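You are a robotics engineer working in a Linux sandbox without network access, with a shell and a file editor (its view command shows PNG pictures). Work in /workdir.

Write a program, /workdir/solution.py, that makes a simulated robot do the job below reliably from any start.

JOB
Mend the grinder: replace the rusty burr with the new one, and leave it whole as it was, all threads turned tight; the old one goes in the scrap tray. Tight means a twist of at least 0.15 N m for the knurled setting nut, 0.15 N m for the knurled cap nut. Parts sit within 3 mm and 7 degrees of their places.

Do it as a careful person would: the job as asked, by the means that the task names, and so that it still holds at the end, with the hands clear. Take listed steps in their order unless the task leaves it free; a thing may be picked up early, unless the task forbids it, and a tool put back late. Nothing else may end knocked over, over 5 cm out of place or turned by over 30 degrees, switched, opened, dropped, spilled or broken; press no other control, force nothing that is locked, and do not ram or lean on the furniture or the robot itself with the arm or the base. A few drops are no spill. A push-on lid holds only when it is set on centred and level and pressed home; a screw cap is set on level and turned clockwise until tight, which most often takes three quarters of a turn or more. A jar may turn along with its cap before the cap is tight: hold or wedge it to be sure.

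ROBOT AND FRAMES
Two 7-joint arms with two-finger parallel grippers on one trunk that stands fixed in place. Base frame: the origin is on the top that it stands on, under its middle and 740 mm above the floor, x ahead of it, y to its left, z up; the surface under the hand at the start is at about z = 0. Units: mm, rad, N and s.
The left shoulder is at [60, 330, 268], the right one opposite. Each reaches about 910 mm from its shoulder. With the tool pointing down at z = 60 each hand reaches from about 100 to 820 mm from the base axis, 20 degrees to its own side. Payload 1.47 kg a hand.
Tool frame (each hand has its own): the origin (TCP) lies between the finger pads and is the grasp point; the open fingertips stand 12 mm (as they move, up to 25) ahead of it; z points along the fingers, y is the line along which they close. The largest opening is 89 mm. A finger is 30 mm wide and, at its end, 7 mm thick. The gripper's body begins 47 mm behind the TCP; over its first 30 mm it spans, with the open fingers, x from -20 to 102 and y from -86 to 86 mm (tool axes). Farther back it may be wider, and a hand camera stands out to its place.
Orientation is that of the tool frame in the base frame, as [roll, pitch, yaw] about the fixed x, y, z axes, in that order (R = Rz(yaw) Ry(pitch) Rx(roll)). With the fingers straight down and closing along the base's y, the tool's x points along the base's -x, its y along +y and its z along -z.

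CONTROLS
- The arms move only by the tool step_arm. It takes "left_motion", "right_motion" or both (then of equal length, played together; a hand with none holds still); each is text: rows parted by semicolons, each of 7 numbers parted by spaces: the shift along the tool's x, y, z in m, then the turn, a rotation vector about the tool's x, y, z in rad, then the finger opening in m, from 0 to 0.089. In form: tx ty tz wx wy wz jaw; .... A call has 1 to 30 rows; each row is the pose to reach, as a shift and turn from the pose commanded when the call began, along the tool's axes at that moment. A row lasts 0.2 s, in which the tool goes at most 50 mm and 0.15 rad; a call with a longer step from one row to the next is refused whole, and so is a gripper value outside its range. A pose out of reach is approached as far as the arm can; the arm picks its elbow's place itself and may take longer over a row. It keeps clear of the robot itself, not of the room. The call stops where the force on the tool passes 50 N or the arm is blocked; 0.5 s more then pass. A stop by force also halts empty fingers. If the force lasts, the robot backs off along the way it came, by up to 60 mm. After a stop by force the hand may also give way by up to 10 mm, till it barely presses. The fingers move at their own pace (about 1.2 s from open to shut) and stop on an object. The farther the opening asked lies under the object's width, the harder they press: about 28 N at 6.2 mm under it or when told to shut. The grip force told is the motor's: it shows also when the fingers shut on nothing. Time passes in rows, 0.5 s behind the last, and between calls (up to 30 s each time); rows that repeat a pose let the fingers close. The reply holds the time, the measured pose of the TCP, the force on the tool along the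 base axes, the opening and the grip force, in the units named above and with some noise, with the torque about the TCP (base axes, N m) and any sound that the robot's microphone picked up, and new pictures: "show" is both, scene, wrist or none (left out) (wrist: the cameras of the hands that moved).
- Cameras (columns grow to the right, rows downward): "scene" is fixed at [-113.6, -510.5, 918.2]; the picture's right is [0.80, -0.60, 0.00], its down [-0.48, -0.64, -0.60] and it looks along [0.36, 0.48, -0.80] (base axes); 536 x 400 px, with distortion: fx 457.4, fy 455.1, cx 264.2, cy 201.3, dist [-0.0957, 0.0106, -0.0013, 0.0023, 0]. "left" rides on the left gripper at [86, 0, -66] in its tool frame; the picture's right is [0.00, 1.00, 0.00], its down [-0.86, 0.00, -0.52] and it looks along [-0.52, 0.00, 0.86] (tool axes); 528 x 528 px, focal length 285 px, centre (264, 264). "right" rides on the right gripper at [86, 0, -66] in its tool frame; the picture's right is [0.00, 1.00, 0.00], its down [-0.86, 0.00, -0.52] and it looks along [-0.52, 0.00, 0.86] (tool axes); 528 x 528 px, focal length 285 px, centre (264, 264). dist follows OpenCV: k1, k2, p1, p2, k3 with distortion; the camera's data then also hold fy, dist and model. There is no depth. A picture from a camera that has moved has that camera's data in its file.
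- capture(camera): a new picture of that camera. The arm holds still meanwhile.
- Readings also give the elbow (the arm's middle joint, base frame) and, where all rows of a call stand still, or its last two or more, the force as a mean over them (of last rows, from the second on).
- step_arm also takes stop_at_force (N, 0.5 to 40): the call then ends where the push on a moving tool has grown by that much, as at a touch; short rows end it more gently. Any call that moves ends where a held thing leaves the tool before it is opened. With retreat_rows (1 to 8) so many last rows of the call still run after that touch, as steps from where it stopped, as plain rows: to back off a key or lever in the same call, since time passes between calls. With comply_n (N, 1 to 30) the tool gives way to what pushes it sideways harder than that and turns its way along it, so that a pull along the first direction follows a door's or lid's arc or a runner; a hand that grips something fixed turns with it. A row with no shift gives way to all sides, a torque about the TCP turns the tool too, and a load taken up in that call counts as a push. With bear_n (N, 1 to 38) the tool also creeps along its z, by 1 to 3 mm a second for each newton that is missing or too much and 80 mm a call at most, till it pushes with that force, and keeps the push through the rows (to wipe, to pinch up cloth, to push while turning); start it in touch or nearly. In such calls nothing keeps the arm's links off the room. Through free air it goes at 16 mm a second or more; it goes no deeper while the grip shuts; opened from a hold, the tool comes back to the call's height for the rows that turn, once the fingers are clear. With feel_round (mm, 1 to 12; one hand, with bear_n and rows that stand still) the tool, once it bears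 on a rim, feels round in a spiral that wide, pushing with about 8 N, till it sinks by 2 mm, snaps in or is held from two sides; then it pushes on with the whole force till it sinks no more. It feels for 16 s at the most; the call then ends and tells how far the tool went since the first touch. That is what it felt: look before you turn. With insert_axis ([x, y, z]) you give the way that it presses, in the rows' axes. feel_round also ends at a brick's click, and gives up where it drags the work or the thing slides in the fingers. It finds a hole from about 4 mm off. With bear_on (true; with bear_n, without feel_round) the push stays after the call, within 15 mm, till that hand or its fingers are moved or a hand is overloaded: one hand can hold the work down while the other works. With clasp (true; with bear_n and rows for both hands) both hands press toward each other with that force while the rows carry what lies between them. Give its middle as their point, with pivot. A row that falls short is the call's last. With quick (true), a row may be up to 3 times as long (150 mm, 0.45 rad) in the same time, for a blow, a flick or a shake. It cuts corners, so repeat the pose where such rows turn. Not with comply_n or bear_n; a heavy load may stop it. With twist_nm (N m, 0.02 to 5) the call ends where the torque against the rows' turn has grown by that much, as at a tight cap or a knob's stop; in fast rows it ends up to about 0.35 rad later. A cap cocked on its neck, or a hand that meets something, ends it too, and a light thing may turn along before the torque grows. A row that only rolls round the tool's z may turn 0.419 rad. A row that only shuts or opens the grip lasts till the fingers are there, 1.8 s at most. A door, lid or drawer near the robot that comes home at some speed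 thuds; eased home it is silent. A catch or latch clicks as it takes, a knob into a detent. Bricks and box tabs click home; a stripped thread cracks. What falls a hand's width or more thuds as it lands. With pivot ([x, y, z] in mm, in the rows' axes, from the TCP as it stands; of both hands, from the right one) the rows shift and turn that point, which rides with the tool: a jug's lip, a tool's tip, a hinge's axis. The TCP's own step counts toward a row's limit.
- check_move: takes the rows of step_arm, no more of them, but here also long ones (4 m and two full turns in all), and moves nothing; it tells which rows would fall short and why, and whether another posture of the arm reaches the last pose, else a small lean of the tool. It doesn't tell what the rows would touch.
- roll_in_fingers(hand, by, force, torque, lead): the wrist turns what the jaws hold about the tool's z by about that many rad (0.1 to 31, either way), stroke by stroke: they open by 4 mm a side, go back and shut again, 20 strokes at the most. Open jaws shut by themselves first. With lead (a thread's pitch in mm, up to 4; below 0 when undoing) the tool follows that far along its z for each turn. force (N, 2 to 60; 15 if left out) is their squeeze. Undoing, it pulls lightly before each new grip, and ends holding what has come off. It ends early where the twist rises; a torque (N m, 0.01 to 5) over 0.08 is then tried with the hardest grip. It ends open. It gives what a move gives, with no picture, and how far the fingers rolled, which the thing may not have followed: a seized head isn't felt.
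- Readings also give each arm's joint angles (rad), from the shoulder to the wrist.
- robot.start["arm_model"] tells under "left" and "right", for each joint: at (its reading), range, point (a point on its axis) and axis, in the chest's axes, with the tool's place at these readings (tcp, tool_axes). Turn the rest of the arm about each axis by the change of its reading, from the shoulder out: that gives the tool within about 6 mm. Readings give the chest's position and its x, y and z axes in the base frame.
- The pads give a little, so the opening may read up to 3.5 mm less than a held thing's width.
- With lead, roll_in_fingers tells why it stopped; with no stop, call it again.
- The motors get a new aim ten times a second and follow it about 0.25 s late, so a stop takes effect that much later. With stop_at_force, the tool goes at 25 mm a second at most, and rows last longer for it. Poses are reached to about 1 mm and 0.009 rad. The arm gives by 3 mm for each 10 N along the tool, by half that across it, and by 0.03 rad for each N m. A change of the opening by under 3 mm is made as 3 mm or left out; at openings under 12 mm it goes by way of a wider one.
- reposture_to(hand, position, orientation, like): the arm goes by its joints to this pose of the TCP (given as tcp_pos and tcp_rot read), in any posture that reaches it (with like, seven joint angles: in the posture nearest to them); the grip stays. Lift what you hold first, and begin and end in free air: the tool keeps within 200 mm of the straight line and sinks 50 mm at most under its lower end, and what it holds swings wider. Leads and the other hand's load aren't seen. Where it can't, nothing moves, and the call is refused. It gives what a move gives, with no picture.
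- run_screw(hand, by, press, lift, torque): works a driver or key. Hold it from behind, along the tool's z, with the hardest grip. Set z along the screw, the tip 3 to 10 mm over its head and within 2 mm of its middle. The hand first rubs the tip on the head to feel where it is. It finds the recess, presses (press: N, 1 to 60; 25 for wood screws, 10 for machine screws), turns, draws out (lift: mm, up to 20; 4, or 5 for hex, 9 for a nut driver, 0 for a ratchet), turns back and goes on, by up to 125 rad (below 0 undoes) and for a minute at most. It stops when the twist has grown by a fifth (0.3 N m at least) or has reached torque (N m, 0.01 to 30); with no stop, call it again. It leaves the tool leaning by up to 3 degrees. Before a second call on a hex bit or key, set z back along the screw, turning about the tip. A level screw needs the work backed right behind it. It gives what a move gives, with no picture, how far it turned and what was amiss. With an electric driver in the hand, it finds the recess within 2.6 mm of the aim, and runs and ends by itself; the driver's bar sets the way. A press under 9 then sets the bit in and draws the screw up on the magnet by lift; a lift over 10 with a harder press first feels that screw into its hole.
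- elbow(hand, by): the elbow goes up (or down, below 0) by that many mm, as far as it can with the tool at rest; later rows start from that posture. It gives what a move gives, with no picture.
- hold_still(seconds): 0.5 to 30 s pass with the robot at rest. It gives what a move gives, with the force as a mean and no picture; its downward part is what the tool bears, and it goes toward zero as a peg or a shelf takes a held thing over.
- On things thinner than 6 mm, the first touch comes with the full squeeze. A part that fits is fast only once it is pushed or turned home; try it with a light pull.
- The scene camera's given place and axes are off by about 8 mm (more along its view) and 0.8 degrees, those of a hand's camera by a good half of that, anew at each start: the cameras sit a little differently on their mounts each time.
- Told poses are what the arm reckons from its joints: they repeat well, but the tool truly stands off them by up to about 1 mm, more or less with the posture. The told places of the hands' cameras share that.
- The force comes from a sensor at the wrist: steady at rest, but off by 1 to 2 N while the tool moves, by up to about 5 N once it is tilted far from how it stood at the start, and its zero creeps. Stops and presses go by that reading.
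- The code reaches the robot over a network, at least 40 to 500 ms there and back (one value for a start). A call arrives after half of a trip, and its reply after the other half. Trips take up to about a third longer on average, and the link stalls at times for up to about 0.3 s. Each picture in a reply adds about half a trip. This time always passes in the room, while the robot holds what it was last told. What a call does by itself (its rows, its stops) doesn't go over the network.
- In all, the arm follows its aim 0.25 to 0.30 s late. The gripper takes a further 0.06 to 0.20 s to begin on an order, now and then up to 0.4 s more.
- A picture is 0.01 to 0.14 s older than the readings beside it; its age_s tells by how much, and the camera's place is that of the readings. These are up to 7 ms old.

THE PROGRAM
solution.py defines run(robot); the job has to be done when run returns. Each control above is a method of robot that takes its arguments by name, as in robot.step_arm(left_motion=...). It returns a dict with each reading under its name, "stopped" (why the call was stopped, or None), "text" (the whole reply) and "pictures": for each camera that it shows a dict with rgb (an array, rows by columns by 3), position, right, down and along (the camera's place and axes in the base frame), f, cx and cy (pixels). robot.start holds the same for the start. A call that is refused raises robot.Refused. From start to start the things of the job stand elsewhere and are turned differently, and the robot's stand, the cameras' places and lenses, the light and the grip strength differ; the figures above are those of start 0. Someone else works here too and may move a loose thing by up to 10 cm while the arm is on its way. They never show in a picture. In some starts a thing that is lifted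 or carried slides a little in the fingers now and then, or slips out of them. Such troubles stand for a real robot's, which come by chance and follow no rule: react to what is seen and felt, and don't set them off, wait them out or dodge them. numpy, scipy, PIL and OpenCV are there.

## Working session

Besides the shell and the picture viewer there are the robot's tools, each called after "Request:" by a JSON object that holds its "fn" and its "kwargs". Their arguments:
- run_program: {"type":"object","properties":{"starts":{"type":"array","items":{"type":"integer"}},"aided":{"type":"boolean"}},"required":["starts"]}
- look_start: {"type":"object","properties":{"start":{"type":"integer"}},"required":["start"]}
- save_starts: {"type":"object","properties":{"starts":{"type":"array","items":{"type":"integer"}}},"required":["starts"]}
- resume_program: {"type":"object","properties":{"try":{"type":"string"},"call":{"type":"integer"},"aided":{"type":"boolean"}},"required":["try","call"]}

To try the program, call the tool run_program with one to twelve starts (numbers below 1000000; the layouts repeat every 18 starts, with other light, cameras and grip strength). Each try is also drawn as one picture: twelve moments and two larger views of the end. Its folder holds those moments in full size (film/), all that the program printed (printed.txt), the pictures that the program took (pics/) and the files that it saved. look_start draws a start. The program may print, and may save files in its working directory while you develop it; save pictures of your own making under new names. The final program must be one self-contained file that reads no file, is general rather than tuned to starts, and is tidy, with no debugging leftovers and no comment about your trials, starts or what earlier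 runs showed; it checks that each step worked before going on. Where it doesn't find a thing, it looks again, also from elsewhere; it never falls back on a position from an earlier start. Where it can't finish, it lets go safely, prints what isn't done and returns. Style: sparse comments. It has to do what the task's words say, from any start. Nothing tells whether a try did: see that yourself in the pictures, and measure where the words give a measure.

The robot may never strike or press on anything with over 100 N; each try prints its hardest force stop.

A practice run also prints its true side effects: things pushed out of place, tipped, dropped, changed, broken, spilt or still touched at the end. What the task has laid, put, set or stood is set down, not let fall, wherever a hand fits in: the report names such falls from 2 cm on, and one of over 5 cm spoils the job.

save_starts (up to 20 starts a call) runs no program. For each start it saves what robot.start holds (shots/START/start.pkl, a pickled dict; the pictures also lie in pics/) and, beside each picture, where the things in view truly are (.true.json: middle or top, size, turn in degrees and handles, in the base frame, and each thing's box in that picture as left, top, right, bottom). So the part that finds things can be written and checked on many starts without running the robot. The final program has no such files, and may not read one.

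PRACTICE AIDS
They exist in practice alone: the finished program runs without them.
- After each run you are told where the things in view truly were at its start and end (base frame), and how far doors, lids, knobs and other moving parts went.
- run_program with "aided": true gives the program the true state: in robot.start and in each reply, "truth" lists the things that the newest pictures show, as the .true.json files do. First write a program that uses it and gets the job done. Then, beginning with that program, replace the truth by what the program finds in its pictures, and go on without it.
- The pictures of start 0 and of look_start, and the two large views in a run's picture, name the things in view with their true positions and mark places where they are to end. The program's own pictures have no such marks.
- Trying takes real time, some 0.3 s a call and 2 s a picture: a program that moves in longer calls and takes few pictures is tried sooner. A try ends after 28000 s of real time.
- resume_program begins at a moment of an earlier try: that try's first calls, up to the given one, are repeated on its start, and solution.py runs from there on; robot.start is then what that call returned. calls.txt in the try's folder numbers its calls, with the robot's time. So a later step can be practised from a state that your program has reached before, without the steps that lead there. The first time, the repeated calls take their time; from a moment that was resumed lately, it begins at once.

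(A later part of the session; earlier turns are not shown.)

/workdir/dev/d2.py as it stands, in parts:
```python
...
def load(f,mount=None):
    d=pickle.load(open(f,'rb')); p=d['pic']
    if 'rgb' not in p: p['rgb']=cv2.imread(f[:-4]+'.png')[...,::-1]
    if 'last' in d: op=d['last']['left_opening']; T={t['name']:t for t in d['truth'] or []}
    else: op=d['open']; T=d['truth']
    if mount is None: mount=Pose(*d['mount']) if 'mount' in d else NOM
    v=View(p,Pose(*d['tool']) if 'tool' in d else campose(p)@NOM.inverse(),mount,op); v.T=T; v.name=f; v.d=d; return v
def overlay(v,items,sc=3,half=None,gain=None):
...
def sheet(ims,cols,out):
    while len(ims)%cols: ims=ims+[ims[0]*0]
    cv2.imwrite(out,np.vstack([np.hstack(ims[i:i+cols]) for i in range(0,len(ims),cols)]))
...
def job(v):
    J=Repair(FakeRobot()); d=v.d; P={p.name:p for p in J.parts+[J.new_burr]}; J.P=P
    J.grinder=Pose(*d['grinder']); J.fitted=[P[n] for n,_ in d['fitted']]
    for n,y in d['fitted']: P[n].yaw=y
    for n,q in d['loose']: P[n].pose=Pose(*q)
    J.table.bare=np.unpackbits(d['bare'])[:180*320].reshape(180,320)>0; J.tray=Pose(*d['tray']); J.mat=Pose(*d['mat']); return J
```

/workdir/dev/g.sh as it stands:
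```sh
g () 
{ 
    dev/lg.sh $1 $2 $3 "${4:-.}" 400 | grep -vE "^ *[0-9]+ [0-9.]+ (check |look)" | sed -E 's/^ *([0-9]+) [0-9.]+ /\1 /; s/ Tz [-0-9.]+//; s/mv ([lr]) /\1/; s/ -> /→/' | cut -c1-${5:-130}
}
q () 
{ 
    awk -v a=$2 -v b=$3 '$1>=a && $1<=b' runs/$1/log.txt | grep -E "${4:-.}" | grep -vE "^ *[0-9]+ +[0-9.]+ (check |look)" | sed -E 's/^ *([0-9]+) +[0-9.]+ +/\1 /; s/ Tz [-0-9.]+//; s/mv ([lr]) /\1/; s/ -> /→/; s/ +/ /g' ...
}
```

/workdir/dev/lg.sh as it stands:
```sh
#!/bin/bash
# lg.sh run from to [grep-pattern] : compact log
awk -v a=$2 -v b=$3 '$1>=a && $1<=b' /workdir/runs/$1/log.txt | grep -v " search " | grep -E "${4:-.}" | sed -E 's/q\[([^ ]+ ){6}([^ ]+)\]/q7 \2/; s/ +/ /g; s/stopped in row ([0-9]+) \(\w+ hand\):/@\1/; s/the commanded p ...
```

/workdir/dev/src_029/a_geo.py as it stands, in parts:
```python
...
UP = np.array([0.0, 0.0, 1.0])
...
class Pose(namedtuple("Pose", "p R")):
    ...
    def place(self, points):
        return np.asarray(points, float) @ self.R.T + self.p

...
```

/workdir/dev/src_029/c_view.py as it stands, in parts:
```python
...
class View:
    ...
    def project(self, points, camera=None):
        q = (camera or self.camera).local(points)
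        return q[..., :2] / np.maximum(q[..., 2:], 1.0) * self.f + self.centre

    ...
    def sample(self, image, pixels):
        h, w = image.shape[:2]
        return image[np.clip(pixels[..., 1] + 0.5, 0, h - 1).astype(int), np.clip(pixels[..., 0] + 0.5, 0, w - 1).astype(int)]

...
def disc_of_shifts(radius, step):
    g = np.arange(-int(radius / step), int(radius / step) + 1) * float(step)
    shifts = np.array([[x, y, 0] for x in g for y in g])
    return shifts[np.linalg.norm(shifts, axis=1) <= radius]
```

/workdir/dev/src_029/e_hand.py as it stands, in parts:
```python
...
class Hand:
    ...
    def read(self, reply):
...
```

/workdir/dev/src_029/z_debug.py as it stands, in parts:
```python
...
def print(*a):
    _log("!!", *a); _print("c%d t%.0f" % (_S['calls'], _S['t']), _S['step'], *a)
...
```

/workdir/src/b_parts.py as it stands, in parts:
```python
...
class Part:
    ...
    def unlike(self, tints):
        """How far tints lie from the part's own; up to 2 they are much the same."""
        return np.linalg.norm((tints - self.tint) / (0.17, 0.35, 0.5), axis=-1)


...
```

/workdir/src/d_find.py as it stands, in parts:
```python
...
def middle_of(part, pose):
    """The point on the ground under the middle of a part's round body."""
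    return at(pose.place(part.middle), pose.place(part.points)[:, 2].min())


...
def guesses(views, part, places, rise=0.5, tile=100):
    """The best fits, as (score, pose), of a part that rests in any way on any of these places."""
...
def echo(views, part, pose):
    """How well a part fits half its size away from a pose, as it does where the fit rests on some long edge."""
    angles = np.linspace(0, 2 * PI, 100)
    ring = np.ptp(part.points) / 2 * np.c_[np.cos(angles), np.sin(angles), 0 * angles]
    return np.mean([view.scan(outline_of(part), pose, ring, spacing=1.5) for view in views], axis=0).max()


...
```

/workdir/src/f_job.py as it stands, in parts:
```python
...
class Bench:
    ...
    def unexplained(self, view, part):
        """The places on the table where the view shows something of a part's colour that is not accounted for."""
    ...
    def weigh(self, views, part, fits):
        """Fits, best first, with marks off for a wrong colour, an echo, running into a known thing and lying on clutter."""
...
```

```bash
cd /workdir; source dev/g.sh; echo S53; q 030_start53 266 425 . 170 | head -70; awk '$1>=385 && $1<=403' runs/030_start53/log.txt | cut -c1-220 | tail -20; echo S51; q 030_start51 82 100 . 200
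```

```text
S53
266 r12 [ 3.4 2.6 53.9] 0.25→[220.6, -435.6, 95.8] q[-0.43 -0.38 -0.24 2.80 -0.01 1.14 0.18] F [-0.5 0.2 -0.3] o 41.8 
267 search r14 0.68 [ 212. -425.1 6.2] y0.0 t0.0
267 spot new burr True [ 212. -425.1 6. ] y0.0 t0.0 
268 r4 [-2.2 -0.6 1. ] 0.00→[219.4, -432.6, 95.6] q[-0.43 -0.39 -0.23 2.81 -0.00 1.15 0.19] F [-0.3 0.3 -0.3] o 33.5 
269 r10 [19.2 0.1 40.6] 0.00→[219.0, -432.6, 51.1] q[-0.41 -0.23 -0.25 2.85 0.02 0.95 0.16] F [-0.3 0.2 -0.2] o 33.5 
270 r3 [0. 0. 0.] 0.00→[219.5, -432.8, 51.1] q[-0.41 -0.23 -0.25 2.85 0.02 0.95 0.16] F [-0.2 0.3 -0.3] o 20.9 
271 r2 [ -6.4 0. -13.6] 0.00→[218.7, -432.5, 66.5] q[-0.42 -0.29 -0.24 2.84 0.01 1.02 0.18] F [-0.2 0.6 -1. ] o 20.9 
271 == slip_on new burr
272 roomiest right n21 [ 265.7 -214.2 125. ] tw -0.2 lean 0.4
272 best_grip right new burr tw -0.2 lean 0.44 crowd 1108
273 r18 [-194. -183.4 -113.5] -0.99→[219.6, -432.5, 194.7] q[-0.43 -0.59 -0.20 2.64 -0.01 1.51 0.24] F [-0.3 0.4 -0.4] o 0.0 stopped in row 4 (right hand): the held thing
273 !! the new burr has left the right hand
273 == back_off 
274 r9 [-17.7 0.1 -38.2] 0.00→[219.4, -432.6, 236.5] q[-0.43 -0.63 -0.18 2.54 -0.01 1.64 0.26] F [-0.4 0.3 -0.4] o 0.0 
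274 == put_on new burr
274 == locate new burr
275 roomiest right n3 [ 212.3 -424.9 234. ] tw 0.0 lean -0.0
276 r5 [-8.4 0.1 6.9] -0.25→[212.4, -425.6, 233.5] q[-0.39 -1.15 -0.12 2.81 -0.10 1.48 0.13] F [-0.2 0. 0.2] o 88.9 
277 guesses n5862 0.53 [ 318. -280.] t97 | 0.49 [ 77. -413.] t102 | 0.40 [ 314. -293.] t97 
277 weigh 0.37 [ 340. -394. -0.] t102 | 0.36 [ 94. -260. -1.] t106 | 0.34 [ 77. -413. 0.] t102
278 roomiest right n3 [ 212.3 -424.9 234. ] tw 2.1 lean -0.0
279 r1 [0. 0. 0.] 0.00→[212.4, -425.6, 233.6] q[-0.39 -1.14 -0.12 2.81 -0.10 1.48 0.13] F [-0.1 0.1 0.2] o 88.9 
280 r6 [0. 0. 0.] -2.10→[212.4, -425.1, 234.1] q[0.26 -1.34 -0.50 2.77 -0.48 1.67 -1.46] F [-0.1 0.3 0.5] o 88.9 
281 r3 [ 0.2 -0.1 -0.1] 0.00→[212.3, -425.0, 234.0] q[0.26 -1.34 -0.50 2.77 -0.48 1.67 -1.46] F [-0.2 0.3 0.3] o 88.9 
282 guesses n5942 0.49 [ 69. -735.] t94 | 0.48 [ 394. -331.] t101 | 0.40 [ 343. -404.] t101 
282 weigh 0.30 [ 343. -404. 0.] t101 | 0.29 [ 97. -402. -0.] t99 | 0.27 [ 327. -440. -0.] t1
283 roomiest right n3 [ 212.3 -424.9 234. ] tw -2.1 lean -0.0
284 r1 [0. 0. 0.] 0.00→[212.4, -425.0, 234.0] q[0.26 -1.34 -0.50 2.77 -0.48 1.67 -1.46] F [-0.1 0.2 0.3] o 88.9 
285 r11 [0. 0. 0.] 4.20→[212.1, -425.1, 233.8] q[-1.05 -1.22 0.33 2.80 0.30 1.54 1.72] F [-0.3 -0.1 0. ] o 88.9 
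286 r3 [-0. 0.1 -0. ] -0.00→[212.0, -425.1, 233.7] q[-1.05 -1.22 0.32 2.80 0.30 1.54 1.71] F [-0.3 0.1 0.5] o 88.9 
287 guesses n6184 0.59 [ 396. -325.] t103 | 0.46 [ 386. -202.] t101 | 0.45 [ 340. -583.] t104 
287 weigh 0.28 [ 340. -583. -0.] t104 | 0.26 [ 396. -325. 0.] t103 | 0.22 [ 386. -202. 0.] t101
287 == inspect new burr
288 roomiest right n68 [ 340.4 -394.4 143.7] tw -1.5 lean -0.0
289 r9 [-127.7 -32.6 1.5] -0.93→[340.9, -393.6, 233.0] q[-0.80 -0.74 0.48 2.58 0.33 1.25 1.19] F [-0.2 0.3 0.5] o 88.9 
290 r19 [ 0.1 0.1 88.9] 0.00→[340.3, -394.1, 143.8] q[-0.78 -0.61 0.57 2.77 0.39 0.94 1.19] F [-0.1 0. 0.5] o 88.9 
292 roomiest right n68 [ 340.4 -394.4 103.7] tw 1.8 lean -0.0
293 r2 [ 0.1 0. -88.8] 0.00→[339.6, -394.2, 232.5] q[-0.80 -0.74 0.48 2.59 0.33 1.25 1.19] F [-0.4 0.5 0.3] o 88.9 
294 r9 [0. 0. 0.] -3.30→[339.6, -394.2, 233.0] q[-0.02 -0.66 -0.17 2.60 -0.12 1.20 -1.69] F [-0.1 0.2 0.5] o 88.9 
295 r3 [-0.1 0.3 0.1] 0.00→[340.4, -394.3, 232.5] q[-0.02 -0.66 -0.17 2.60 -0.11 1.20 -1.69] F [-0.3 -0.1 0.3] o 88.9 
296 r20 [ 0.1 0. 99. ] 0.00→[340.2, -394.2, 133.6] q[-0.02 -0.52 -0.21 2.80 -0.14 0.85 -1.69] F [-0.3 0.1 0.4] o 88.9 
297 r7 [-0. 0. 29.8] 0.00→[340.4, -394.1, 103.5] q[-0.02 -0.43 -0.23 2.84 -0.15 0.73 -1.69] F [-0.2 0.1 0.4] o 88.9 
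298 guesses n877 0.25 [ 339. -417.] t108 | 0.23 [ 348. -414.] t175 | 0.21 [ 340. -407.] t3 
298 weigh 0.22 [ 339. -417. -1.] t108 | 0.19 [ 348. -414. -2.] t175 | 0.18 [ 340. -407. -3.] t3
298 inspect new burr False [ 212.3 -424.9 0. ] y0.0 t0.0 mid [ 212.3 -424.9 0. ] 
298 == inspect new burr
358 inspect new burr False [ 212.3 -424.9 0. ] y0.0 t0.0 mid [ 212.3 -424.9 0. ] 
358 == inspect new burr
359 roomiest right n68 [ 76.5 -413.3 254.3] tw -0.0 lean -0.0
360 r3 [ -0. -0. -128.8] 0.00→[339.9, -394.4, 232.6] q[-0.03 -0.67 -0.16 2.60 -0.11 1.20 -1.70] F [-0.4 -0.1 0.2] o 88.9 
361 r8 [0. 0. 0.] 2.95→[340.2, -394.6, 232.4] q[-0.70 -0.71 0.39 2.59 0.27 1.23 0.90] F [-0.5 0.1 0.7] o 88.9 
362 r9 [-32.4 262.4 -21.9] -0.00→[76.9, -413.1, 253.3] q[-0.10 -1.78 -0.29 2.77 -0.34 2.13 1.16] F [-0.1 0. 0.4] o 88.9 
386 roomiest right n68 [ 76.5 -413.3 254.3] tw -0.0 lean -0.0
387 r2 [ 0. 0.1 -0.2] 0.00→[76.7, -413.1, 254.5] q[-0.10 -1.78 -0.29 2.77 -0.34 2.13 1.16] F [-0.2 0.1 0.4] o 88.9 
388 guesses n877 0.56 [ 94. -405.] t108 | 0.12 [ 86. -416.] t177 | 0.06 [ 91. -436.] t6 
388 weigh 0.48 [ 94. -405. -2.] t108 | 0.11 [ 86. -416. 0.] t177 | 0.06 [ 91. -436. 0.] t6
388 inspect new burr True [ 86.6 -390.9 18.2] y110.4 t107.7 mid [ 94. -405.3 -2.4] 
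388 == stand_up new burr
402 !! the right hand does not reach there
402 == back_off 
403 r1 [0. 0. 0.] 0.00→[76.7, -413.1, 254.4] q[-0.10 -1.78 -0.29 2.77 -0.34 2.13 1.16] F [-0.1 0.1 0.4] o 88.9 
403 == put_on new burr
404 elbow right [-0.155, -1.761, -0.288, 2.775, -0.332, 2.11, 1.103] 
405 r1 [0. 0. 0.] 0.00→[76.7, -413.1, 254.5] q[-0.15 -1.76 -0.29 2.77 -0.33 2.11 1.10] F [-0.1 0.1 0.5] o 88.9 
406 r4 [0. 0. 0.] -1.38→[76.7, -413.1, 254.5] q[-0.13 -1.77 -0.29 2.77 -0.34 2.12 1.06] F [-0.1 0.3 0.6] o 88.9 
407 r16 [ 120.6 -188.5 -145.2] -1.30→[289.8, -481.0, 399.2] q[0.73 -0.99 -0.61 2.06 -0.54 1.93 0.17] F [-0.4 0.1 0.3] o 88.9 
408 reposture_to right [0.89, -1.086, -0.625, 2.039, -0.606, 2.016, 0.274] 
409 elbow left [-0.11, -0.682, -0.276, 2.103, -0.175, 1.7, -0.349] 
409 == stand_up new burr
423 !! the left hand does not reach there
 388  715.0 inspect new burr True [  86.6 -390.9   18.2] y110.4 t107.7 mid [  94.  -405.3   -2.4] 
 388  715.0 == stand_up new burr
 389  715.0 check right hand would fall short: row 3 (row 3: the arm would meet the robot's body; short by 181.0 mm and 0.0 rad; no clear posture re
 390  715.0 check right hand would fall short: row 3 (row 3: the arm would meet the robot's body; short by 198.0 mm and 0.0 rad; no clear posture re
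 391  715.0 check right hand would fall short: row 4 (row 4: the arm would meet the robot's body; short by 145.0 mm and 0.0 rad; no clear posture re
 392  715.0 check right hand would fall short: row 4 (row 4: the arm would meet the robot's body; short by 171.0 mm and 0.0 rad; no clear posture re
 393  715.0 check right hand would fall short: row 3, 4 (row 3: the arm would meet the robot's body; short by 8.0 mm and 0.14 rad; no clear posture 
 394  715.0 check right hand would fall short: row 2, 3 (row 2: the arm would meet the robot's body; short by 11.0 mm and 0.087 rad; no clear postur
 395  715.0 check right hand would fall short: row 3, 4, 5, 6, 7, 8, 9, 10 (row 3: the arm would meet the robot's body; short by 4.0 mm and 0.454 ra
 396  715.0 check right hand would fall short: row 3, 4 (row 3: the arm would meet the robot's body; short by 18.0 mm and 0.262 rad; no clear postur
 397  715.0 check right hand would fall short: row 2, 3, 4, 5, 6, 7, 8, 9 (row 2: the arm would meet the robot's body; short by 3.0 mm and 0.367 rad
 398  715.0 check right hand would fall short: row 2, 3, 4, 5, 6, 7, 8, 9 (row 2: the arm would meet the robot's body; short by 3.0 mm and 0.367 rad
 399  715.0 check right hand would fall short: row 2, 3 (row 2: the arm would meet the robot's body; short by 22.0 mm and 0.192 rad; no clear postur
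 400  715.0 check right hand would fall short: row 2, 3 (row 2: the arm would meet the robot's body; short by 28.0 mm and 0.332 rad; no clear postur
 401  715.0 check right hand would fall short: row 2, 3, 4, 5, 6, 7, 8, 9 (row 2: the arm would meet the robot's body; short by 2.0 mm and 0.262 rad
 402  715.0 check right hand would fall short: row 2, 3, 4, 5, 6, 7, 8, 9 (row 2: the arm would meet the robot's body; short by 1.0 mm and 0.157 rad
 402  715.0 !! the right hand does not reach there
 402  715.0 == back_off 
 403  722.7    mv r 1 [0. 0. 0.] 0.00 -> [76.7, -413.1, 254.4] q[-0.10 -1.78 -0.29 2.77 -0.34 2.13 1.16] F [-0.1  0.1  0.4] Tz 0.0 o 88.9 
 403  722.7 == put_on new burr
S51
82 l3 [0. 0. 0.] 0.00→[191.8, -144.1, 185.3] q[0.86 0.13 0.45 2.03 -0.07 1.00 -1.43] F [-0.5 1.1 -0.2] o 22.0 
83 l10 [ 0. -0. -47.9] 0.00→[191.3, -144.0, 233.5] q[0.85 0.08 0.46 1.94 -0.04 1.13 -1.45] F [-0.3 -0.3 -0.9] o 22.0 
84 roomiest left n400 [189.1 20.2 27.3] tw 1.0 lean -0.0
84 parking crank [189.1 20.2 27.3] tw 1.0 crowd 0
84 == stand_on 
85 l1 [0. 0. 0.] 0.00→[191.3, -144.0, 233.3] q[0.85 0.08 0.46 1.94 -0.04 1.13 -1.45] F [-0.2 -0.3 -1. ] o 22.0 
86 l7 [0. 0. 0.] -2.61→[191.5, -144.9, 233.3] q[0.92 0.08 0.39 1.94 -0.03 1.13 1.15] F [-0.1 -0.4 -0.5] o 22.0 
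87 l7 [ -30.6 -161.6 -0.1] -0.00→[189.5, 20.6, 233.3] q[0.94 -0.47 0.21 2.46 0.10 1.15 0.90] F [ 0.1 -0.2 -0.6] o 22.0 
88 l20 [ 0. 0.1 99.4] -0.00→[189.1, 20.0, 134.0] q[0.93 -0.32 0.25 2.65 0.11 0.81 0.91] F [-0.3 -0.1 -0.4] o 22.0 
89 l14 [ 0. 0. 64.6] -0.00→[189.6, 20.3, 69.4] q[0.90 -0.14 0.28 2.72 0.08 0.56 0.94] F [ 0. 0.2 -0.6] o 22.0 
90 check_hold crank True hold [ 0.9 -0.1 24.2] 0.76 world [190.4 20.3 45.2] y-10.8 t6.5 
91 l2 [-2. 0.1 3.2] -0.00→[187.0, 20.7, 66.7] q[0.89 -0.16 0.34 2.77 -0.04 0.49 1.08] F [ 0.2 -0.2 -0.7] o 22.0 
92 l7 [-2.6 -0.1 31.9] 0.00→[187.1, 20.6, 34.3] q[0.84 -0.04 0.36 2.77 -0.17 0.36 1.18] F [-0.1 0.2 -0.6] o 22.0 
93 l9 [-1.5 -0. 17.9] 0.00→[186.7, 20.1, 26.2] q[0.83 0.00 0.35 2.77 -0.22 0.34 1.22] F [-0.8 0.2 1.3] o 22.0 stopped in row 6 (left hand): the force on the tool passed its limit at 50 N (the readings
93 !! the left arm stopped in row 6 (left hand): the force on the tool passed its limit at 50 N (the readings are from after the stop); the commanded pose is now the measured one
93 == back_off 
94 l20 [ 8.3 -0.1 -98.5] 0.00→[186.6, 20.4, 125.3] q[0.91 -0.35 0.32 2.71 0.05 0.72 1.00] F [-0.2 0.1 -0.7] o 22.0 
95 l20 [ 8.3 0. -98.4] 0.00→[186.4, 20.2, 223.7] q[0.92 -0.52 0.28 2.53 0.08 1.06 0.95] F [-0.1 -0.1 -0.8] o 22.0 
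96 l2 [ 0.9 0. -9.9] 0.00→[186.3, 20.4, 233.8] q[0.92 -0.53 0.28 2.51 0.08 1.10 0.95] F [-0.1 0. -0.9] o 22.0 
96 == take_off crank
97 roomiest left n400 [187.2 20.4 24.1] tw 1.0 lean -0.1
97 parking crank [187.2 20.4 24.1] tw 1.0 crowd 0
97 == stand_on 
98 l20 [-8. -0.2 98.3] -0.00→[186.8, 20.4, 134.8] q[0.89 -0.37 0.34 2.69 0.07 0.76 0.98] F [-0.1 -0.1 -0.6] o 22.0 
99 l15 [-5.5 -0.2 68.8] -0.00→[187.0, 20.8, 66.0] q[0.83 -0.16 0.39 2.77 -0.02 0.48 1.07] F [ 0. -0.1 -0.6] o 22.0 
100 check_hold crank True hold [ 0.9 -0.1 24.2] 0.70 world [189.9 20.4 41.9] y-10.5 t0.3 
```

```bash
cd /workdir; source dev/g.sh; q 030_start51 100 108 . 200; grep -E "look" runs/030_start53/log.txt | awk '$1>=266 && $1<=390'; grep -E "look" runs/030_start51/log.txt | awk '$1>=85 && $1<=108'; ls runs/030_start51/ runs/030_start51/film | head -40; python3 - <<'E'
import pickle
s=pickle.load(open('shots/0/start.pkl','rb'))
print(s['arm_model']['left']['range'], s['arm_model']['left']['point'])
E
```

```text
100 check_hold crank True hold [ 0.9 -0.1 24.2] 0.70 world [189.9 20.4 41.9] y-10.5 t0.3 
101 l2 [ 0.6 0.1 -0.1] -0.00→[187.6, 19.8, 66.1] q[0.84 -0.15 0.38 2.75 0.02 0.50 1.02] F [ 0. -0.1 -0.6] o 22.0 
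102 l7 [-1.9 -0.1 31.9] 0.00→[188.1, 20.5, 34.0] q[0.80 -0.03 0.39 2.77 -0.10 0.37 1.11] F [-0.1 0.1 -1. ] o 22.0 
103 l9 [-1.1 -0.1 18. ] 0.00→[187.8, 20.0, 25.8] q[0.79 0.01 0.39 2.76 -0.15 0.34 1.15] F [-0.1 0.1 0.8] o 22.0 stopped in row 6 (left hand): touch
104 l3 [0. 0. 0.] 0.00→[187.8, 20.0, 25.8] q[0.79 0.01 0.39 2.76 -0.15 0.34 1.15] F [-0. -0.2 0.1] o 40.0 
105 l2 [ -0. 0. -48.] 0.00→[185.1, 20.4, 73.8] q[0.84 -0.19 0.39 2.75 0.04 0.53 1.01] F [ 0.1 -0.2 -0.2] o 40.0 
106 search r10 0.83 [190. 19.3 1.1] y-10.6 t0.0
106 spot crank True [190. 19.3 0. ] y-10.6 t0.0 
107 elbow left [0.836, -0.188, 0.391, 2.752, 0.044, 0.529, 1.009] 
107 == take_off setting nut
107 == lift_off setting nut
108 roomiest left n21 [ 190.7 -144.1 173.9] tw 0.0 lean -0.0
108 best_grip left setting nut tw 0.0 lean -0.00 crowd 144
 267  611.2 look 034_r [ 220.6 -435.6   95.8]
 277  625.5 look 035_r [ 212.4 -425.6  233.5]
 282  637.5 look 036_r [ 212.3 -425.   234. ]
 287  650.3 look 037_r [ 212.  -425.1  233.7]
 291  666.3 look 038_r [ 340.3 -394.1  143.8]
 298  679.5 look 039_r [ 340.4 -394.1  103.5]
 363  707.1 look 040_r [  76.9 -413.1  253.3]
 388  715.0 look 041_r [  76.7 -413.1  254.5]
  90  220.7 look 011_l [189.6  20.3  69.4]
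 100  247.5 look 012_l [187.   20.8  66. ]
 106  256.9 look 013_l [185.1  20.4  73.8]
runs/030_start51/:
001_l.pkl
001_l.png
002_r.pkl
002_r.png
003_l.pkl
003_l.png
004_l.pkl
004_l.png
005_l.pkl
005_l.png
006_l.pkl
006_l.png
007_l.pkl
007_l.png
008_l.pkl
008_l.png
009_l.pkl
009_l.png
010_l.pkl
010_l.png
011_l.pkl
011_l.png
012_l.pkl
012_l.png
013_l.pkl
013_l.png
014_l.pkl
014_l.png
015_l.pkl
015_l.png
016_l.pkl
016_l.png
017_l.pkl
017_l.png
018_l.pkl
018_l.png
019_l.pkl
019_l.png
020_l.pkl
[[-3.05433, 3.05433], [-2.02458, 2.05949], [-3.05433, 3.05433], [-0.05236, 3.15905], [-3.05433, 3.05433], [-1.65806, 3.10669], [-3.05433, 3.05433]] [[60.0, 330.0, 0.0], [60.0, 330.0, 0.0], [45.8, 340.6, 292.5], [84.3, 305.1, 295.7], [335.1, 73.4, 377.7], [335.1, 73.4, 377.7], [391.1, 22.0, 280.7]]
```

```bash
cd /workdir; cat > dev/t33.py <<'E'
exec(open('dev/t14.py').read().split("if __name__")[0])
R='runs/030_start53/'
ims=[]
for n in ('035_r','036_r','037_r','038_r','041_r'):
    v=load(R+n+'.pkl'); im=np.clip(255*(v.rgb[...,::-1]*170/np.percentile(v.rgb,80)/255)**0.8,0,255).astype(np.uint8).copy()
    cv2.circle(im,tuple(v.project(np.array([260,-395,19.])).astype(int)),30,(0,255,0),1); cv2.circle(im,tuple(v.project(np.array([94,-405,10.])).astype(int)),30,(0,0,255),1)
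    ims.append(im)
ims.append(cv2.imread('runs/030_start51/011_l.png'))
sheet(ims,3,'v/a.png')
E
python3 dev/t33.py
```

```text
(no output)
```

View /workdir/v/a.png

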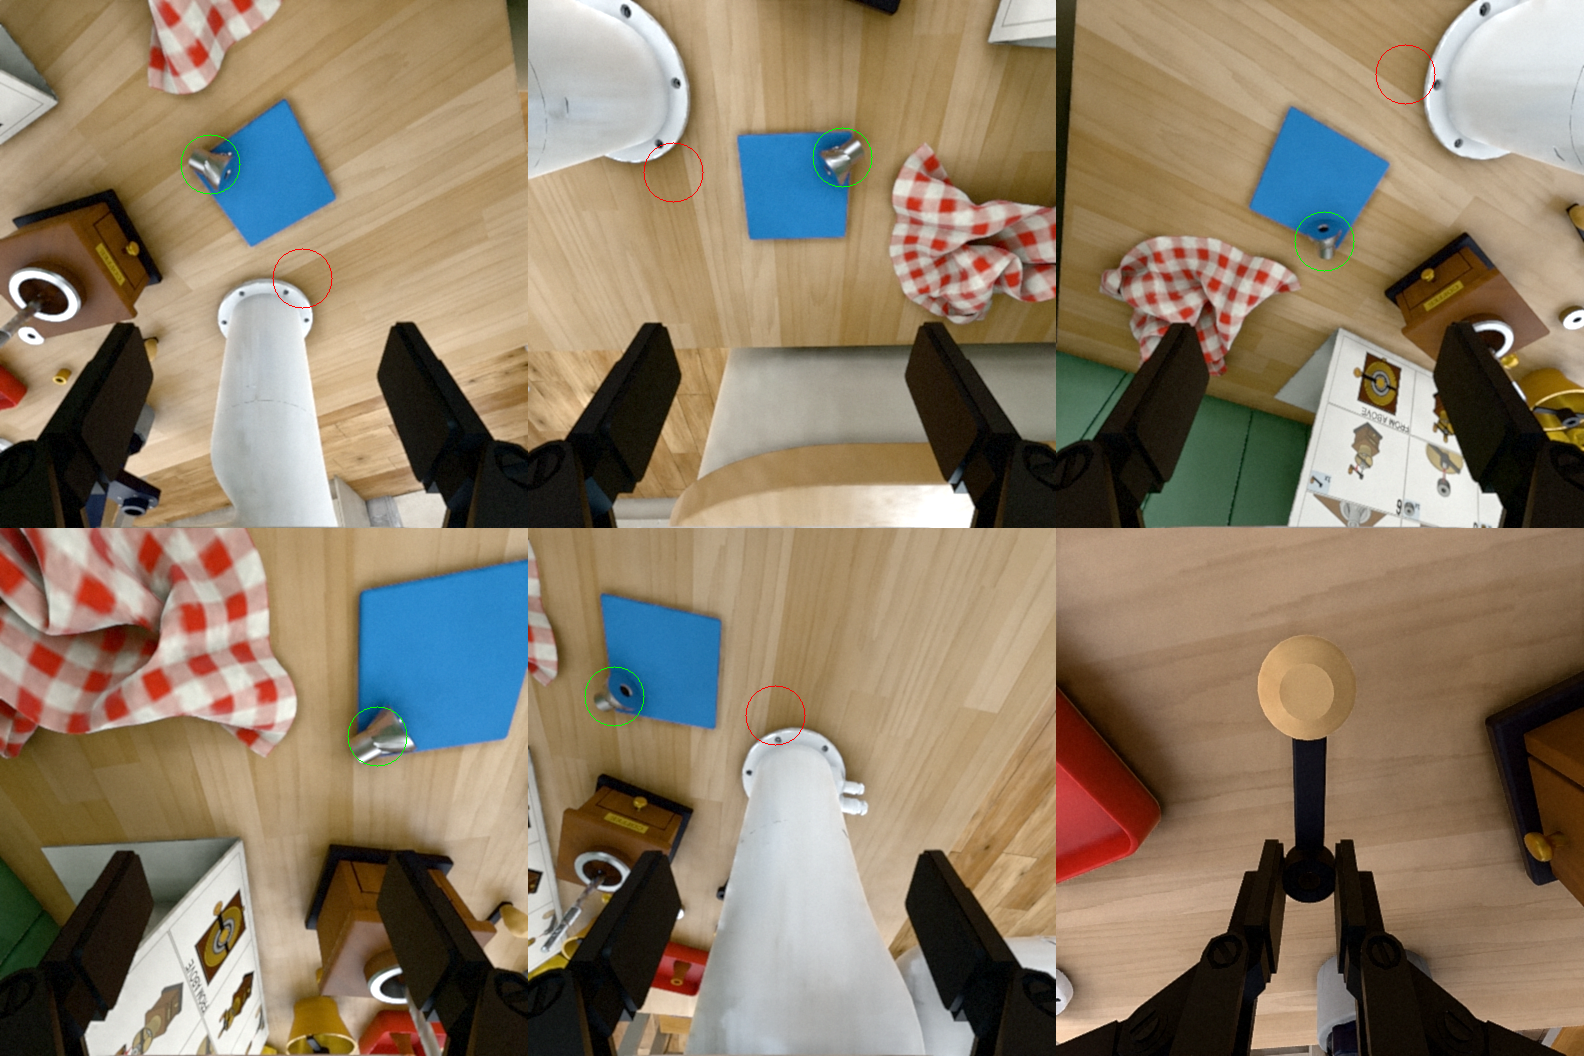

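```bash
cd /workdir; cat > dev/t34.py <<'E'
exec(open('dev/t14.py').read().split("if __name__")[0])
R='runs/030_start53/'
ims=[];ims2=[]
for n in ('035_r','036_r','037_r','038_r'):
    v=load(R+n+'.pkl'); J=job(v); part=J.new_burr
    pl=J.unexplained(v,part); p=np.array([260,-395,0.])
    im=v.rgb[...,::-1].astype(np.uint8).copy()
    for q in v.project(pl+8*UP).astype(int): cv2.circle(im,tuple(q),0,(0,255,0),-1)
    ims.append(im)
    near=pl[np.linalg.norm(pl-p,axis=1)<25]
    for name,places in (('near',near),('disc6',p+6*UP+disc_of_shifts(20,1.5))):
        if not len(places): continue
        f=guesses([v],part,places,0.5 if name=='near' else 3.0,100 if name=='near' else 2000); w=J.weigh([v],part,f)
        print(n,name,len(places),[(round(s,2),middle_of(part,q).round(),round(math.degrees(q.tilt))) for s,q in f[:2]],'W',[round(s,2) for s,q in w[:2]], 'echo %.2f'%echo([v],part,f[0][1]),'unlike %.1f'%part.unlike(np.median(v.sample(v.tints,v.project(f[0][1].place(part.points))),axis=0)))
    ims2.append(cv2.resize(overlay(v,[(part.solids,f[0][1])],5,132),(528,528)))
sheet(ims+ims2,4,'v/a.png')
E
python3 dev/t34.py; sed -n 1,200p dev/t22.py; sed -n 1,100p dev/t23.py
```

```text
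035_r near 467 [(np.float64(0.4), array([ 259., -394.,    0.]), 102), (np.float64(0.31), array([ 261., -368.,   -1.]), 105)] W [np.float64(0.4), np.float64(0.28)] echo 0.09 unlike 1.1
035_r disc6 553 [(np.float64(0.47), array([ 260., -392.,   -7.]), 101), (np.float64(0.23), array([ 259., -410.,   10.]), 178)] W [np.float64(0.47), np.float64(0.22)] echo 0.12 unlike 1.0
036_r near 446 [(np.float64(0.37), array([ 249., -394.,   -0.]), 103), (np.float64(0.36), array([ 249., -394.,    0.]), 103)] W [np.float64(0.24), np.float64(0.17)] echo 0.24 unlike 4.6
036_r disc6 553 [(np.float64(0.51), array([ 250., -412.,    4.]), 101), (np.float64(0.28), array([ 246., -391.,    4.]), 2)] W [np.float64(0.23), np.float64(0.09)] echo 0.55 unlike 5.0
037_r near 257 [(np.float64(0.5), array([ 261., -394.,   -0.]), 104), (np.float64(0.35), array([ 241., -406.,   -0.]), 179)] W [np.float64(0.5), np.float64(-0.99)] echo 0.13 unlike 1.4
037_r disc6 553 [(np.float64(0.51), array([ 260., -395.,    3.]), 104), (np.float64(0.23), array([ 252., -396.,    2.]), 5)] W [np.float64(0.51), np.float64(-0.14)] echo 0.12 unlike 1.4
038_r near 766 [(np.float64(0.44), array([ 258., -391.,    1.]), 100), (np.float64(0.43), array([ 255., -406.,   -0.]), 106)] W [np.float64(0.44), np.float64(0.31)] echo 0.15 unlike 0.8
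038_r disc6 553 [(np.float64(0.45), array([ 259., -392.,    3.]), 100), (np.float64(0.29), array([ 261., -403.,    3.]), 3)] W [np.float64(0.45), np.float64(0.29)] echo 0.14 unlike 0.8
exec(open('dev/t14.py').read().split("if __name__")[0])
cv2.setNumThreads(1)
def events(d):
    state=None; E=[]
    for l in open(d+'/log.txt'):
        m=re.match(r'\s*(\d+)\s+\S+ (.*)',l)
        if not m: continue
        s=m[2]
        if s.startswith('== locate'): name=s[10:].strip(); state='L'; n=0; loc=m[1]
        elif s.startswith('== inspect'): state='I'; E.append(dict(kind='I',name=name,looks=[],c=m[1],loc=loc))
        elif s.startswith('inspect'): state='L' if ' False ' in s else None
        elif s.startswith('=='): state=None
        elif s.startswith('look') and state=='L':
            n+=1
            if n<6: E.append(dict(kind='L',name=name,looks=[d+'/'+s.split()[1]+'.pkl'],c=m[1],loc=loc))
        elif s.startswith('look') and state=='I': E[-1]['looks'].append(d+'/'+s.split()[1]+'.pkl')
    for e in E:
        ts=[pickle.load(open(f,'rb'))['truth'].get(NM.get(e['name'],e['name'])) for x in E if x['loc']==e['loc'] for f in x['looks'][:1]] if 't' not in e else []
        ts=[t for t in ts if t]
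        for x in E:
            if x['loc']==e['loc'] and 't' not in x: x['t']=ts[-1] if ts else None
    return [e for e in E if e['looks']]
def one(e):
    vs=[load(f) for f in e['looks']]; Jb=job(vs[0]); part=Jb.P[e['name']]
    if part in Jb.fitted: return []
    if e['kind']=='I':
        place=at(vs[0].tool.p,0)
        if flat_distance(place,Jb.grinder.p)<62 and Jb.hopper not in Jb.fitted: place[2]=80
        place[2]=Jb.level_at(vs[0],part,place)
        for v in vs: v.cover(np.vstack(Jb.things(part)),place+10*UP)
        g=guesses(vs,part,place+disc_of_shifts(25,1.5),3.0,2000)
        g=[(v-0.03*np.clip(abs(middle_of(part,p)[2]-place[2])-2,0,7),p) for v,p in g]
        fits=Jb.weigh(vs,part,g)[:1]
    else:
        Jb.table.add(vs[0]); fits=Jb.weigh(vs,part,guesses(vs,part,Jb.unexplained(vs[0],part)))[:4]
    out=[]
    for val,pose in fits:
        c=pose.place((part.points.max(0)+part.points.min(0))/2); d=flat_distance(c,e['t']['centre']) if e['t'] else 999
        ech=[]
        for k in (0.5,0.8):
            r=k*np.ptp(part.points); a=np.arange(0,2*PI,1.0/r); ring=r*np.c_[np.cos(a),np.sin(a),0*a]
            ech.append(np.mean([v.scan(outline_of(part),pose,ring,0.5,1.5) for v in vs],axis=0).max())
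        out.append(dict(kind=e['kind'],name=e['name'],val=val,d=d,tilt=pose.tilt,ech=ech,f=e['looks'],c=e['c'],pose=tuple(pose),tt=e['t'] and e['t']['tilt']))
    return out
if __name__=='__main__':
    k=int(sys.argv[1]); R=[]; t0=time.time()
    for d in (sorted(glob.glob('runs/028_start*'))+sorted(glob.glob('runs/026_start*'))+sorted(glob.glob('runs/025_start*')))[k::2]:
        try: E=events(d)
        except Exception as x: print(d,x); continue
        cnt={}
        for e in E:
            key=(e['loc'],e['kind']); cnt[key]=cnt.get(key,0)+1
            if e['name'] in ('hopper','crank') or cnt[key]>14: continue
            try: R+=one(e)
            except Exception as x: pass
        pickle.dump(R,open(f'dev/fits{k}.pkl','wb'))
        if time.time()-t0>430: break
    print(len(R),d)
import pickle,numpy as np
R=pickle.load(open('dev/fits0.pkl','rb'))+pickle.load(open('dev/fits1.pkl','rb'))
for kind in 'LI':
  for n in sorted({r['name'] for r in R}):
    S=[r for r in R if r['kind']==kind and r['name']==n]
    T=sorted([r for r in S if r['d']<7],key=lambda r:r['val']); F=sorted([r for r in S if r['d']>25],key=lambda r:-r['val'])
    f=lambda r:'%d/%d/%d'%(100*r['val'],100*r['ech'][0],100*r['ech'][1])
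    print(kind,n,len(T),'T',*map(f,T[:9])); print('     ',len(F),'F',*map(f,F[:12]))
```

View /workdir/v/a.png

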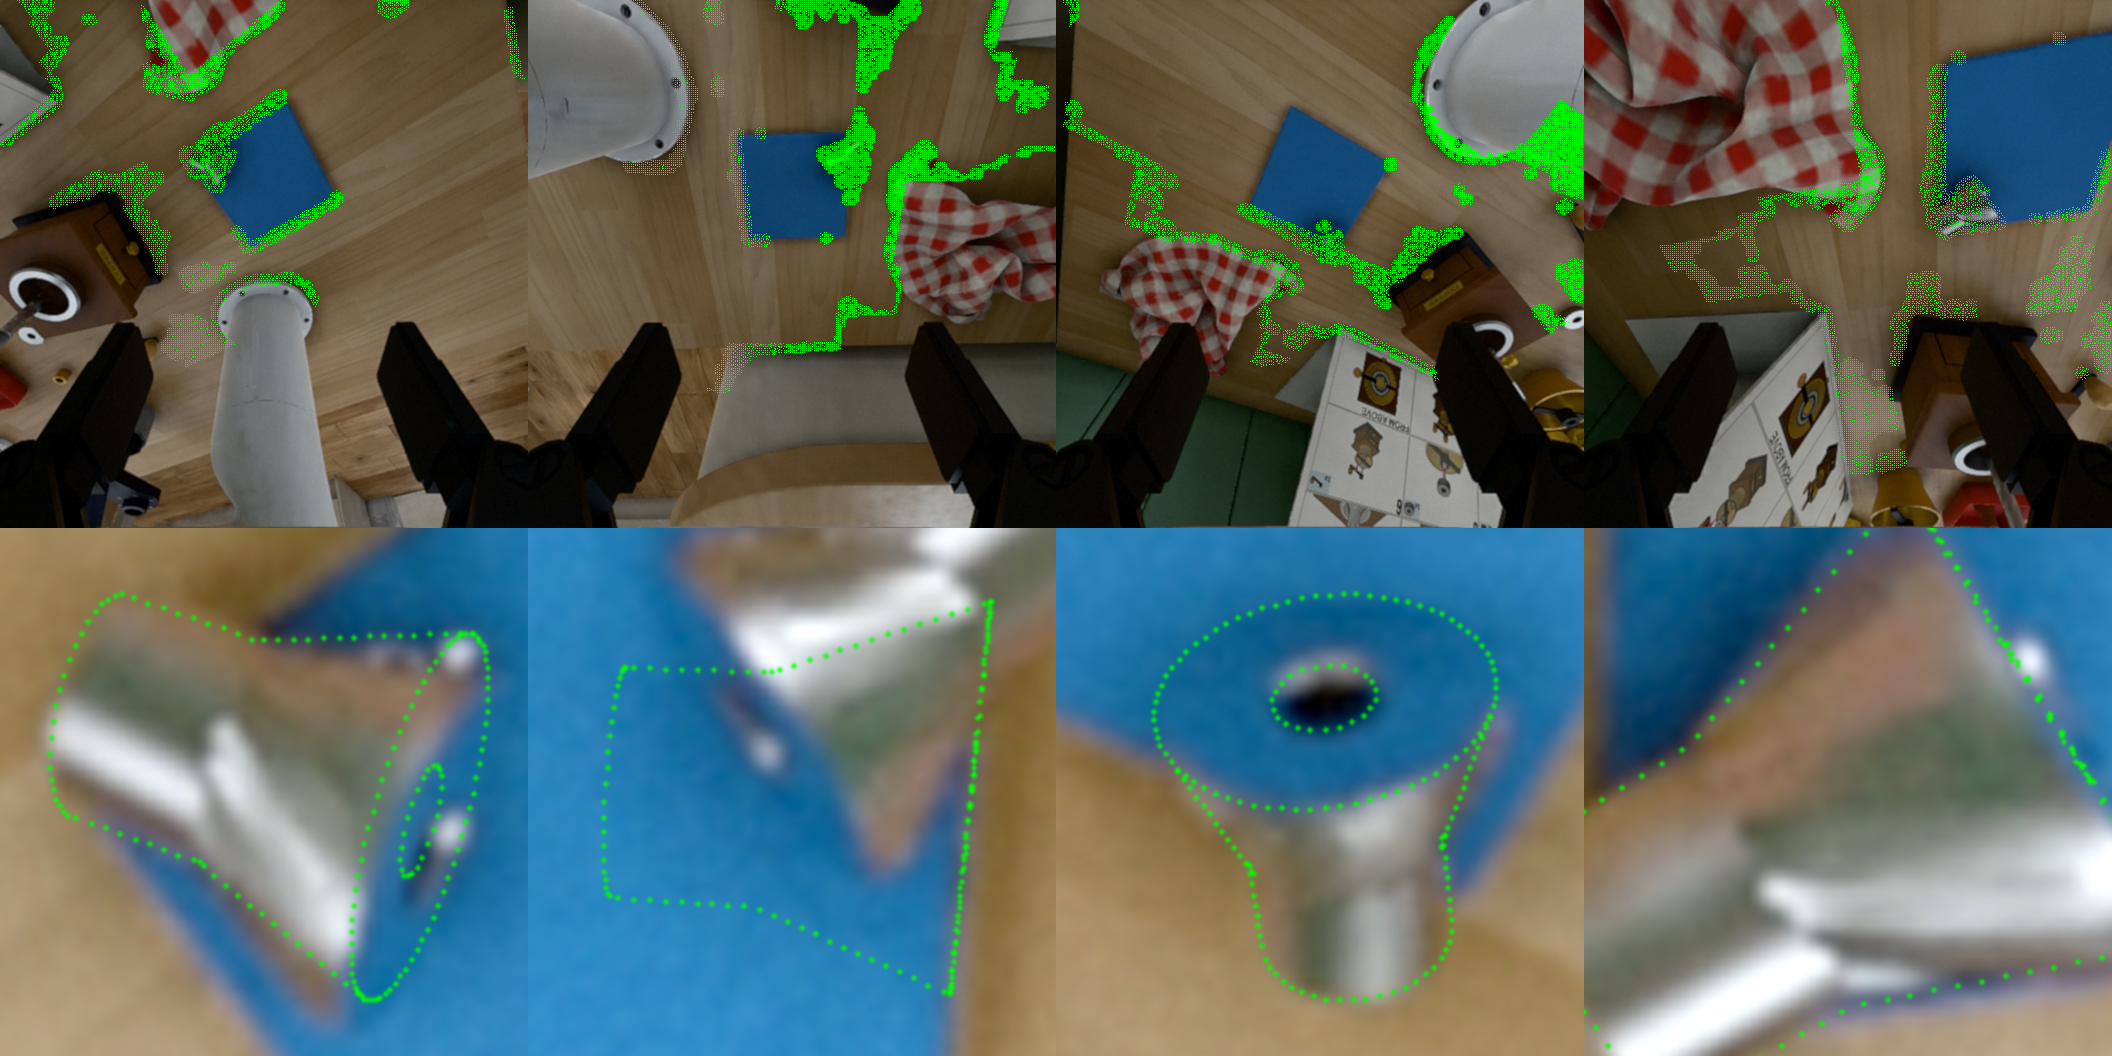

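```bash
cd /workdir; source dev/g.sh; grep -E "look" runs/030_start50/log.txt | awk '$1>=255 && $1<=345'; q 030_start50 336 345 . 190;  q 030_start50 736 772 "roomiest|best_grip|!!|fell|l[0-9]+ |r[0-9]+ " 170 | tail -24; python3 - <<'E'
import cv2,glob,numpy as np
fs=sorted(glob.glob('runs/030_start50/0*.png'))
print(fs[-22:])
E
```

```text
 264  551.9 look 033_l [130.6  39.4  73. ]
 267  554.0 look 034_l [139.7  40.3 234.7]
 274  567.0 look 035_l [67.8 14.1 85.8]
 281  578.0 look 036_l [ 67.9  14.4 126. ]
 290  592.6 look 037_l [66.2 13.9 75.1]
 317  634.0 look 038_r [73.7 14.  75.5]
 321  640.4 look 039_r [140.4  14.1 233.7]
 326  652.1 look 040_r [67.3 14.8 85.7]
 333  663.2 look 041_r [ 67.7  14.6 125.9]
 341  678.1 look 042_r [64.7 13.3 75.1]
336 r3 [ 0. -0. -106.6] 0.00→[67.1, 14.2, 232.0] q[1.38 -0.43 0.15 2.44 0.07 1.13 -1.26] F [-0.2 -0.1 -0.1] o 38.8 
337 r6 [0. 0. 0.] 2.45→[67.4, 14.6, 232.8] q[0.95 -0.50 0.53 2.44 0.26 1.16 1.01] F [-0.6 0.1 0.1] o 38.8 
338 r5 [-3. 0.2 -3.6] 0.00→[65.4, 14.1, 236.0] q[0.94 -0.35 0.40 2.33 0.40 1.33 0.87] F [-0.2 0. 0.2] o 38.8 
339 r20 [28.6 0.1 93.1] 0.00→[64.2, 13.2, 138.5] q[0.94 -0.21 0.46 2.51 0.42 1.02 0.82] F [-0.2 0.2 0.3] o 38.8 
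340 r14 [18.8 -0. 60.5] 0.00→[64.7, 13.3, 75.1] q[0.94 -0.04 0.49 2.57 0.41 0.79 0.80] F [-0.3 0.1 0.3] o 38.8 
341 search r14 0.80 [64.8 13.6 0.5] y0.0 t0.0
341 spot spacer sleeve True [64.8 13.6 0. ] y0.0 t0.0 
342 r4 [-1.8 -0.2 0.5] 0.00→[62.9, 12.8, 75.4] q[0.94 -0.05 0.49 2.57 0.42 0.79 0.80] F [-0.3 -0. 0.2] o 30.8 
343 r10 [13.3 -0. 43. ] 0.00→[62.9, 12.7, 71.5] q[0.94 -0.04 0.49 2.57 0.41 0.78 0.80] F [-0.3 -0.1 0.1] o 30.8 
343 !! the right arm fell short
343 == back_off 
344 r3 [0. 0. 0.] 0.00→[62.8, 12.7, 71.5] q[0.94 -0.04 0.49 2.57 0.41 0.77 0.80] F [-0.2 0. 0.2] o 44.8 
345 r20 [-29.5 -0. -95.3] 0.00→[63.1, 13.2, 171.4] q[0.93 -0.28 0.45 2.46 0.42 1.13 0.83] F [-0.3 0. 0. ] o 44.8 
736 !! the right hand does not reach there
745 roomiest left n126 [70.8 14.8 31. ] tw 1.7 lean 0.6
745 best_grip left spacer sleeve tw 1.8 lean 0.60 crowd 38
750 search r14 0.77 [67. 13.7 -0.1] y0.0 t0.0
752 !! the left arm fell short
763 roomiest right n126 [72.8 15.5 31. ] tw -1.2 lean 0.6
763 best_grip right spacer sleeve tw -1.2 lean 0.60 crowd 32
768 search r14 0.75 [64.2 13.8 1. ] y0.0 t0.0
770 !! the right arm fell short
['runs/030_start50/023_l.png', 'runs/030_start50/024_l.png', 'runs/030_start50/025_l.png', 'runs/030_start50/026_r.png', 'runs/030_start50/027_r.png', 'runs/030_start50/028_r.png', 'runs/030_start50/029_r.png', 'runs/030_start50/030_r.png', 'runs/030_start50/031_r.png', 'runs/030_start50/032_r.png', 'runs/030_start50/033_l.png', 'runs/030_start50/034_l.png', 'runs/030_start50/035_l.png', 'runs/030_start50/036_l.png', 'runs/030_start50/037_l.png', 'runs/030_start50/038_r.png', 'runs/030_start50/039_r.png', 'runs/030_start50/040_r.png', 'runs/030_start50/041_r.png', 'runs/030_start50/042_r.png', 'runs/030_start50/043_l.png', 'runs/030_start50/044_r.png']
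```

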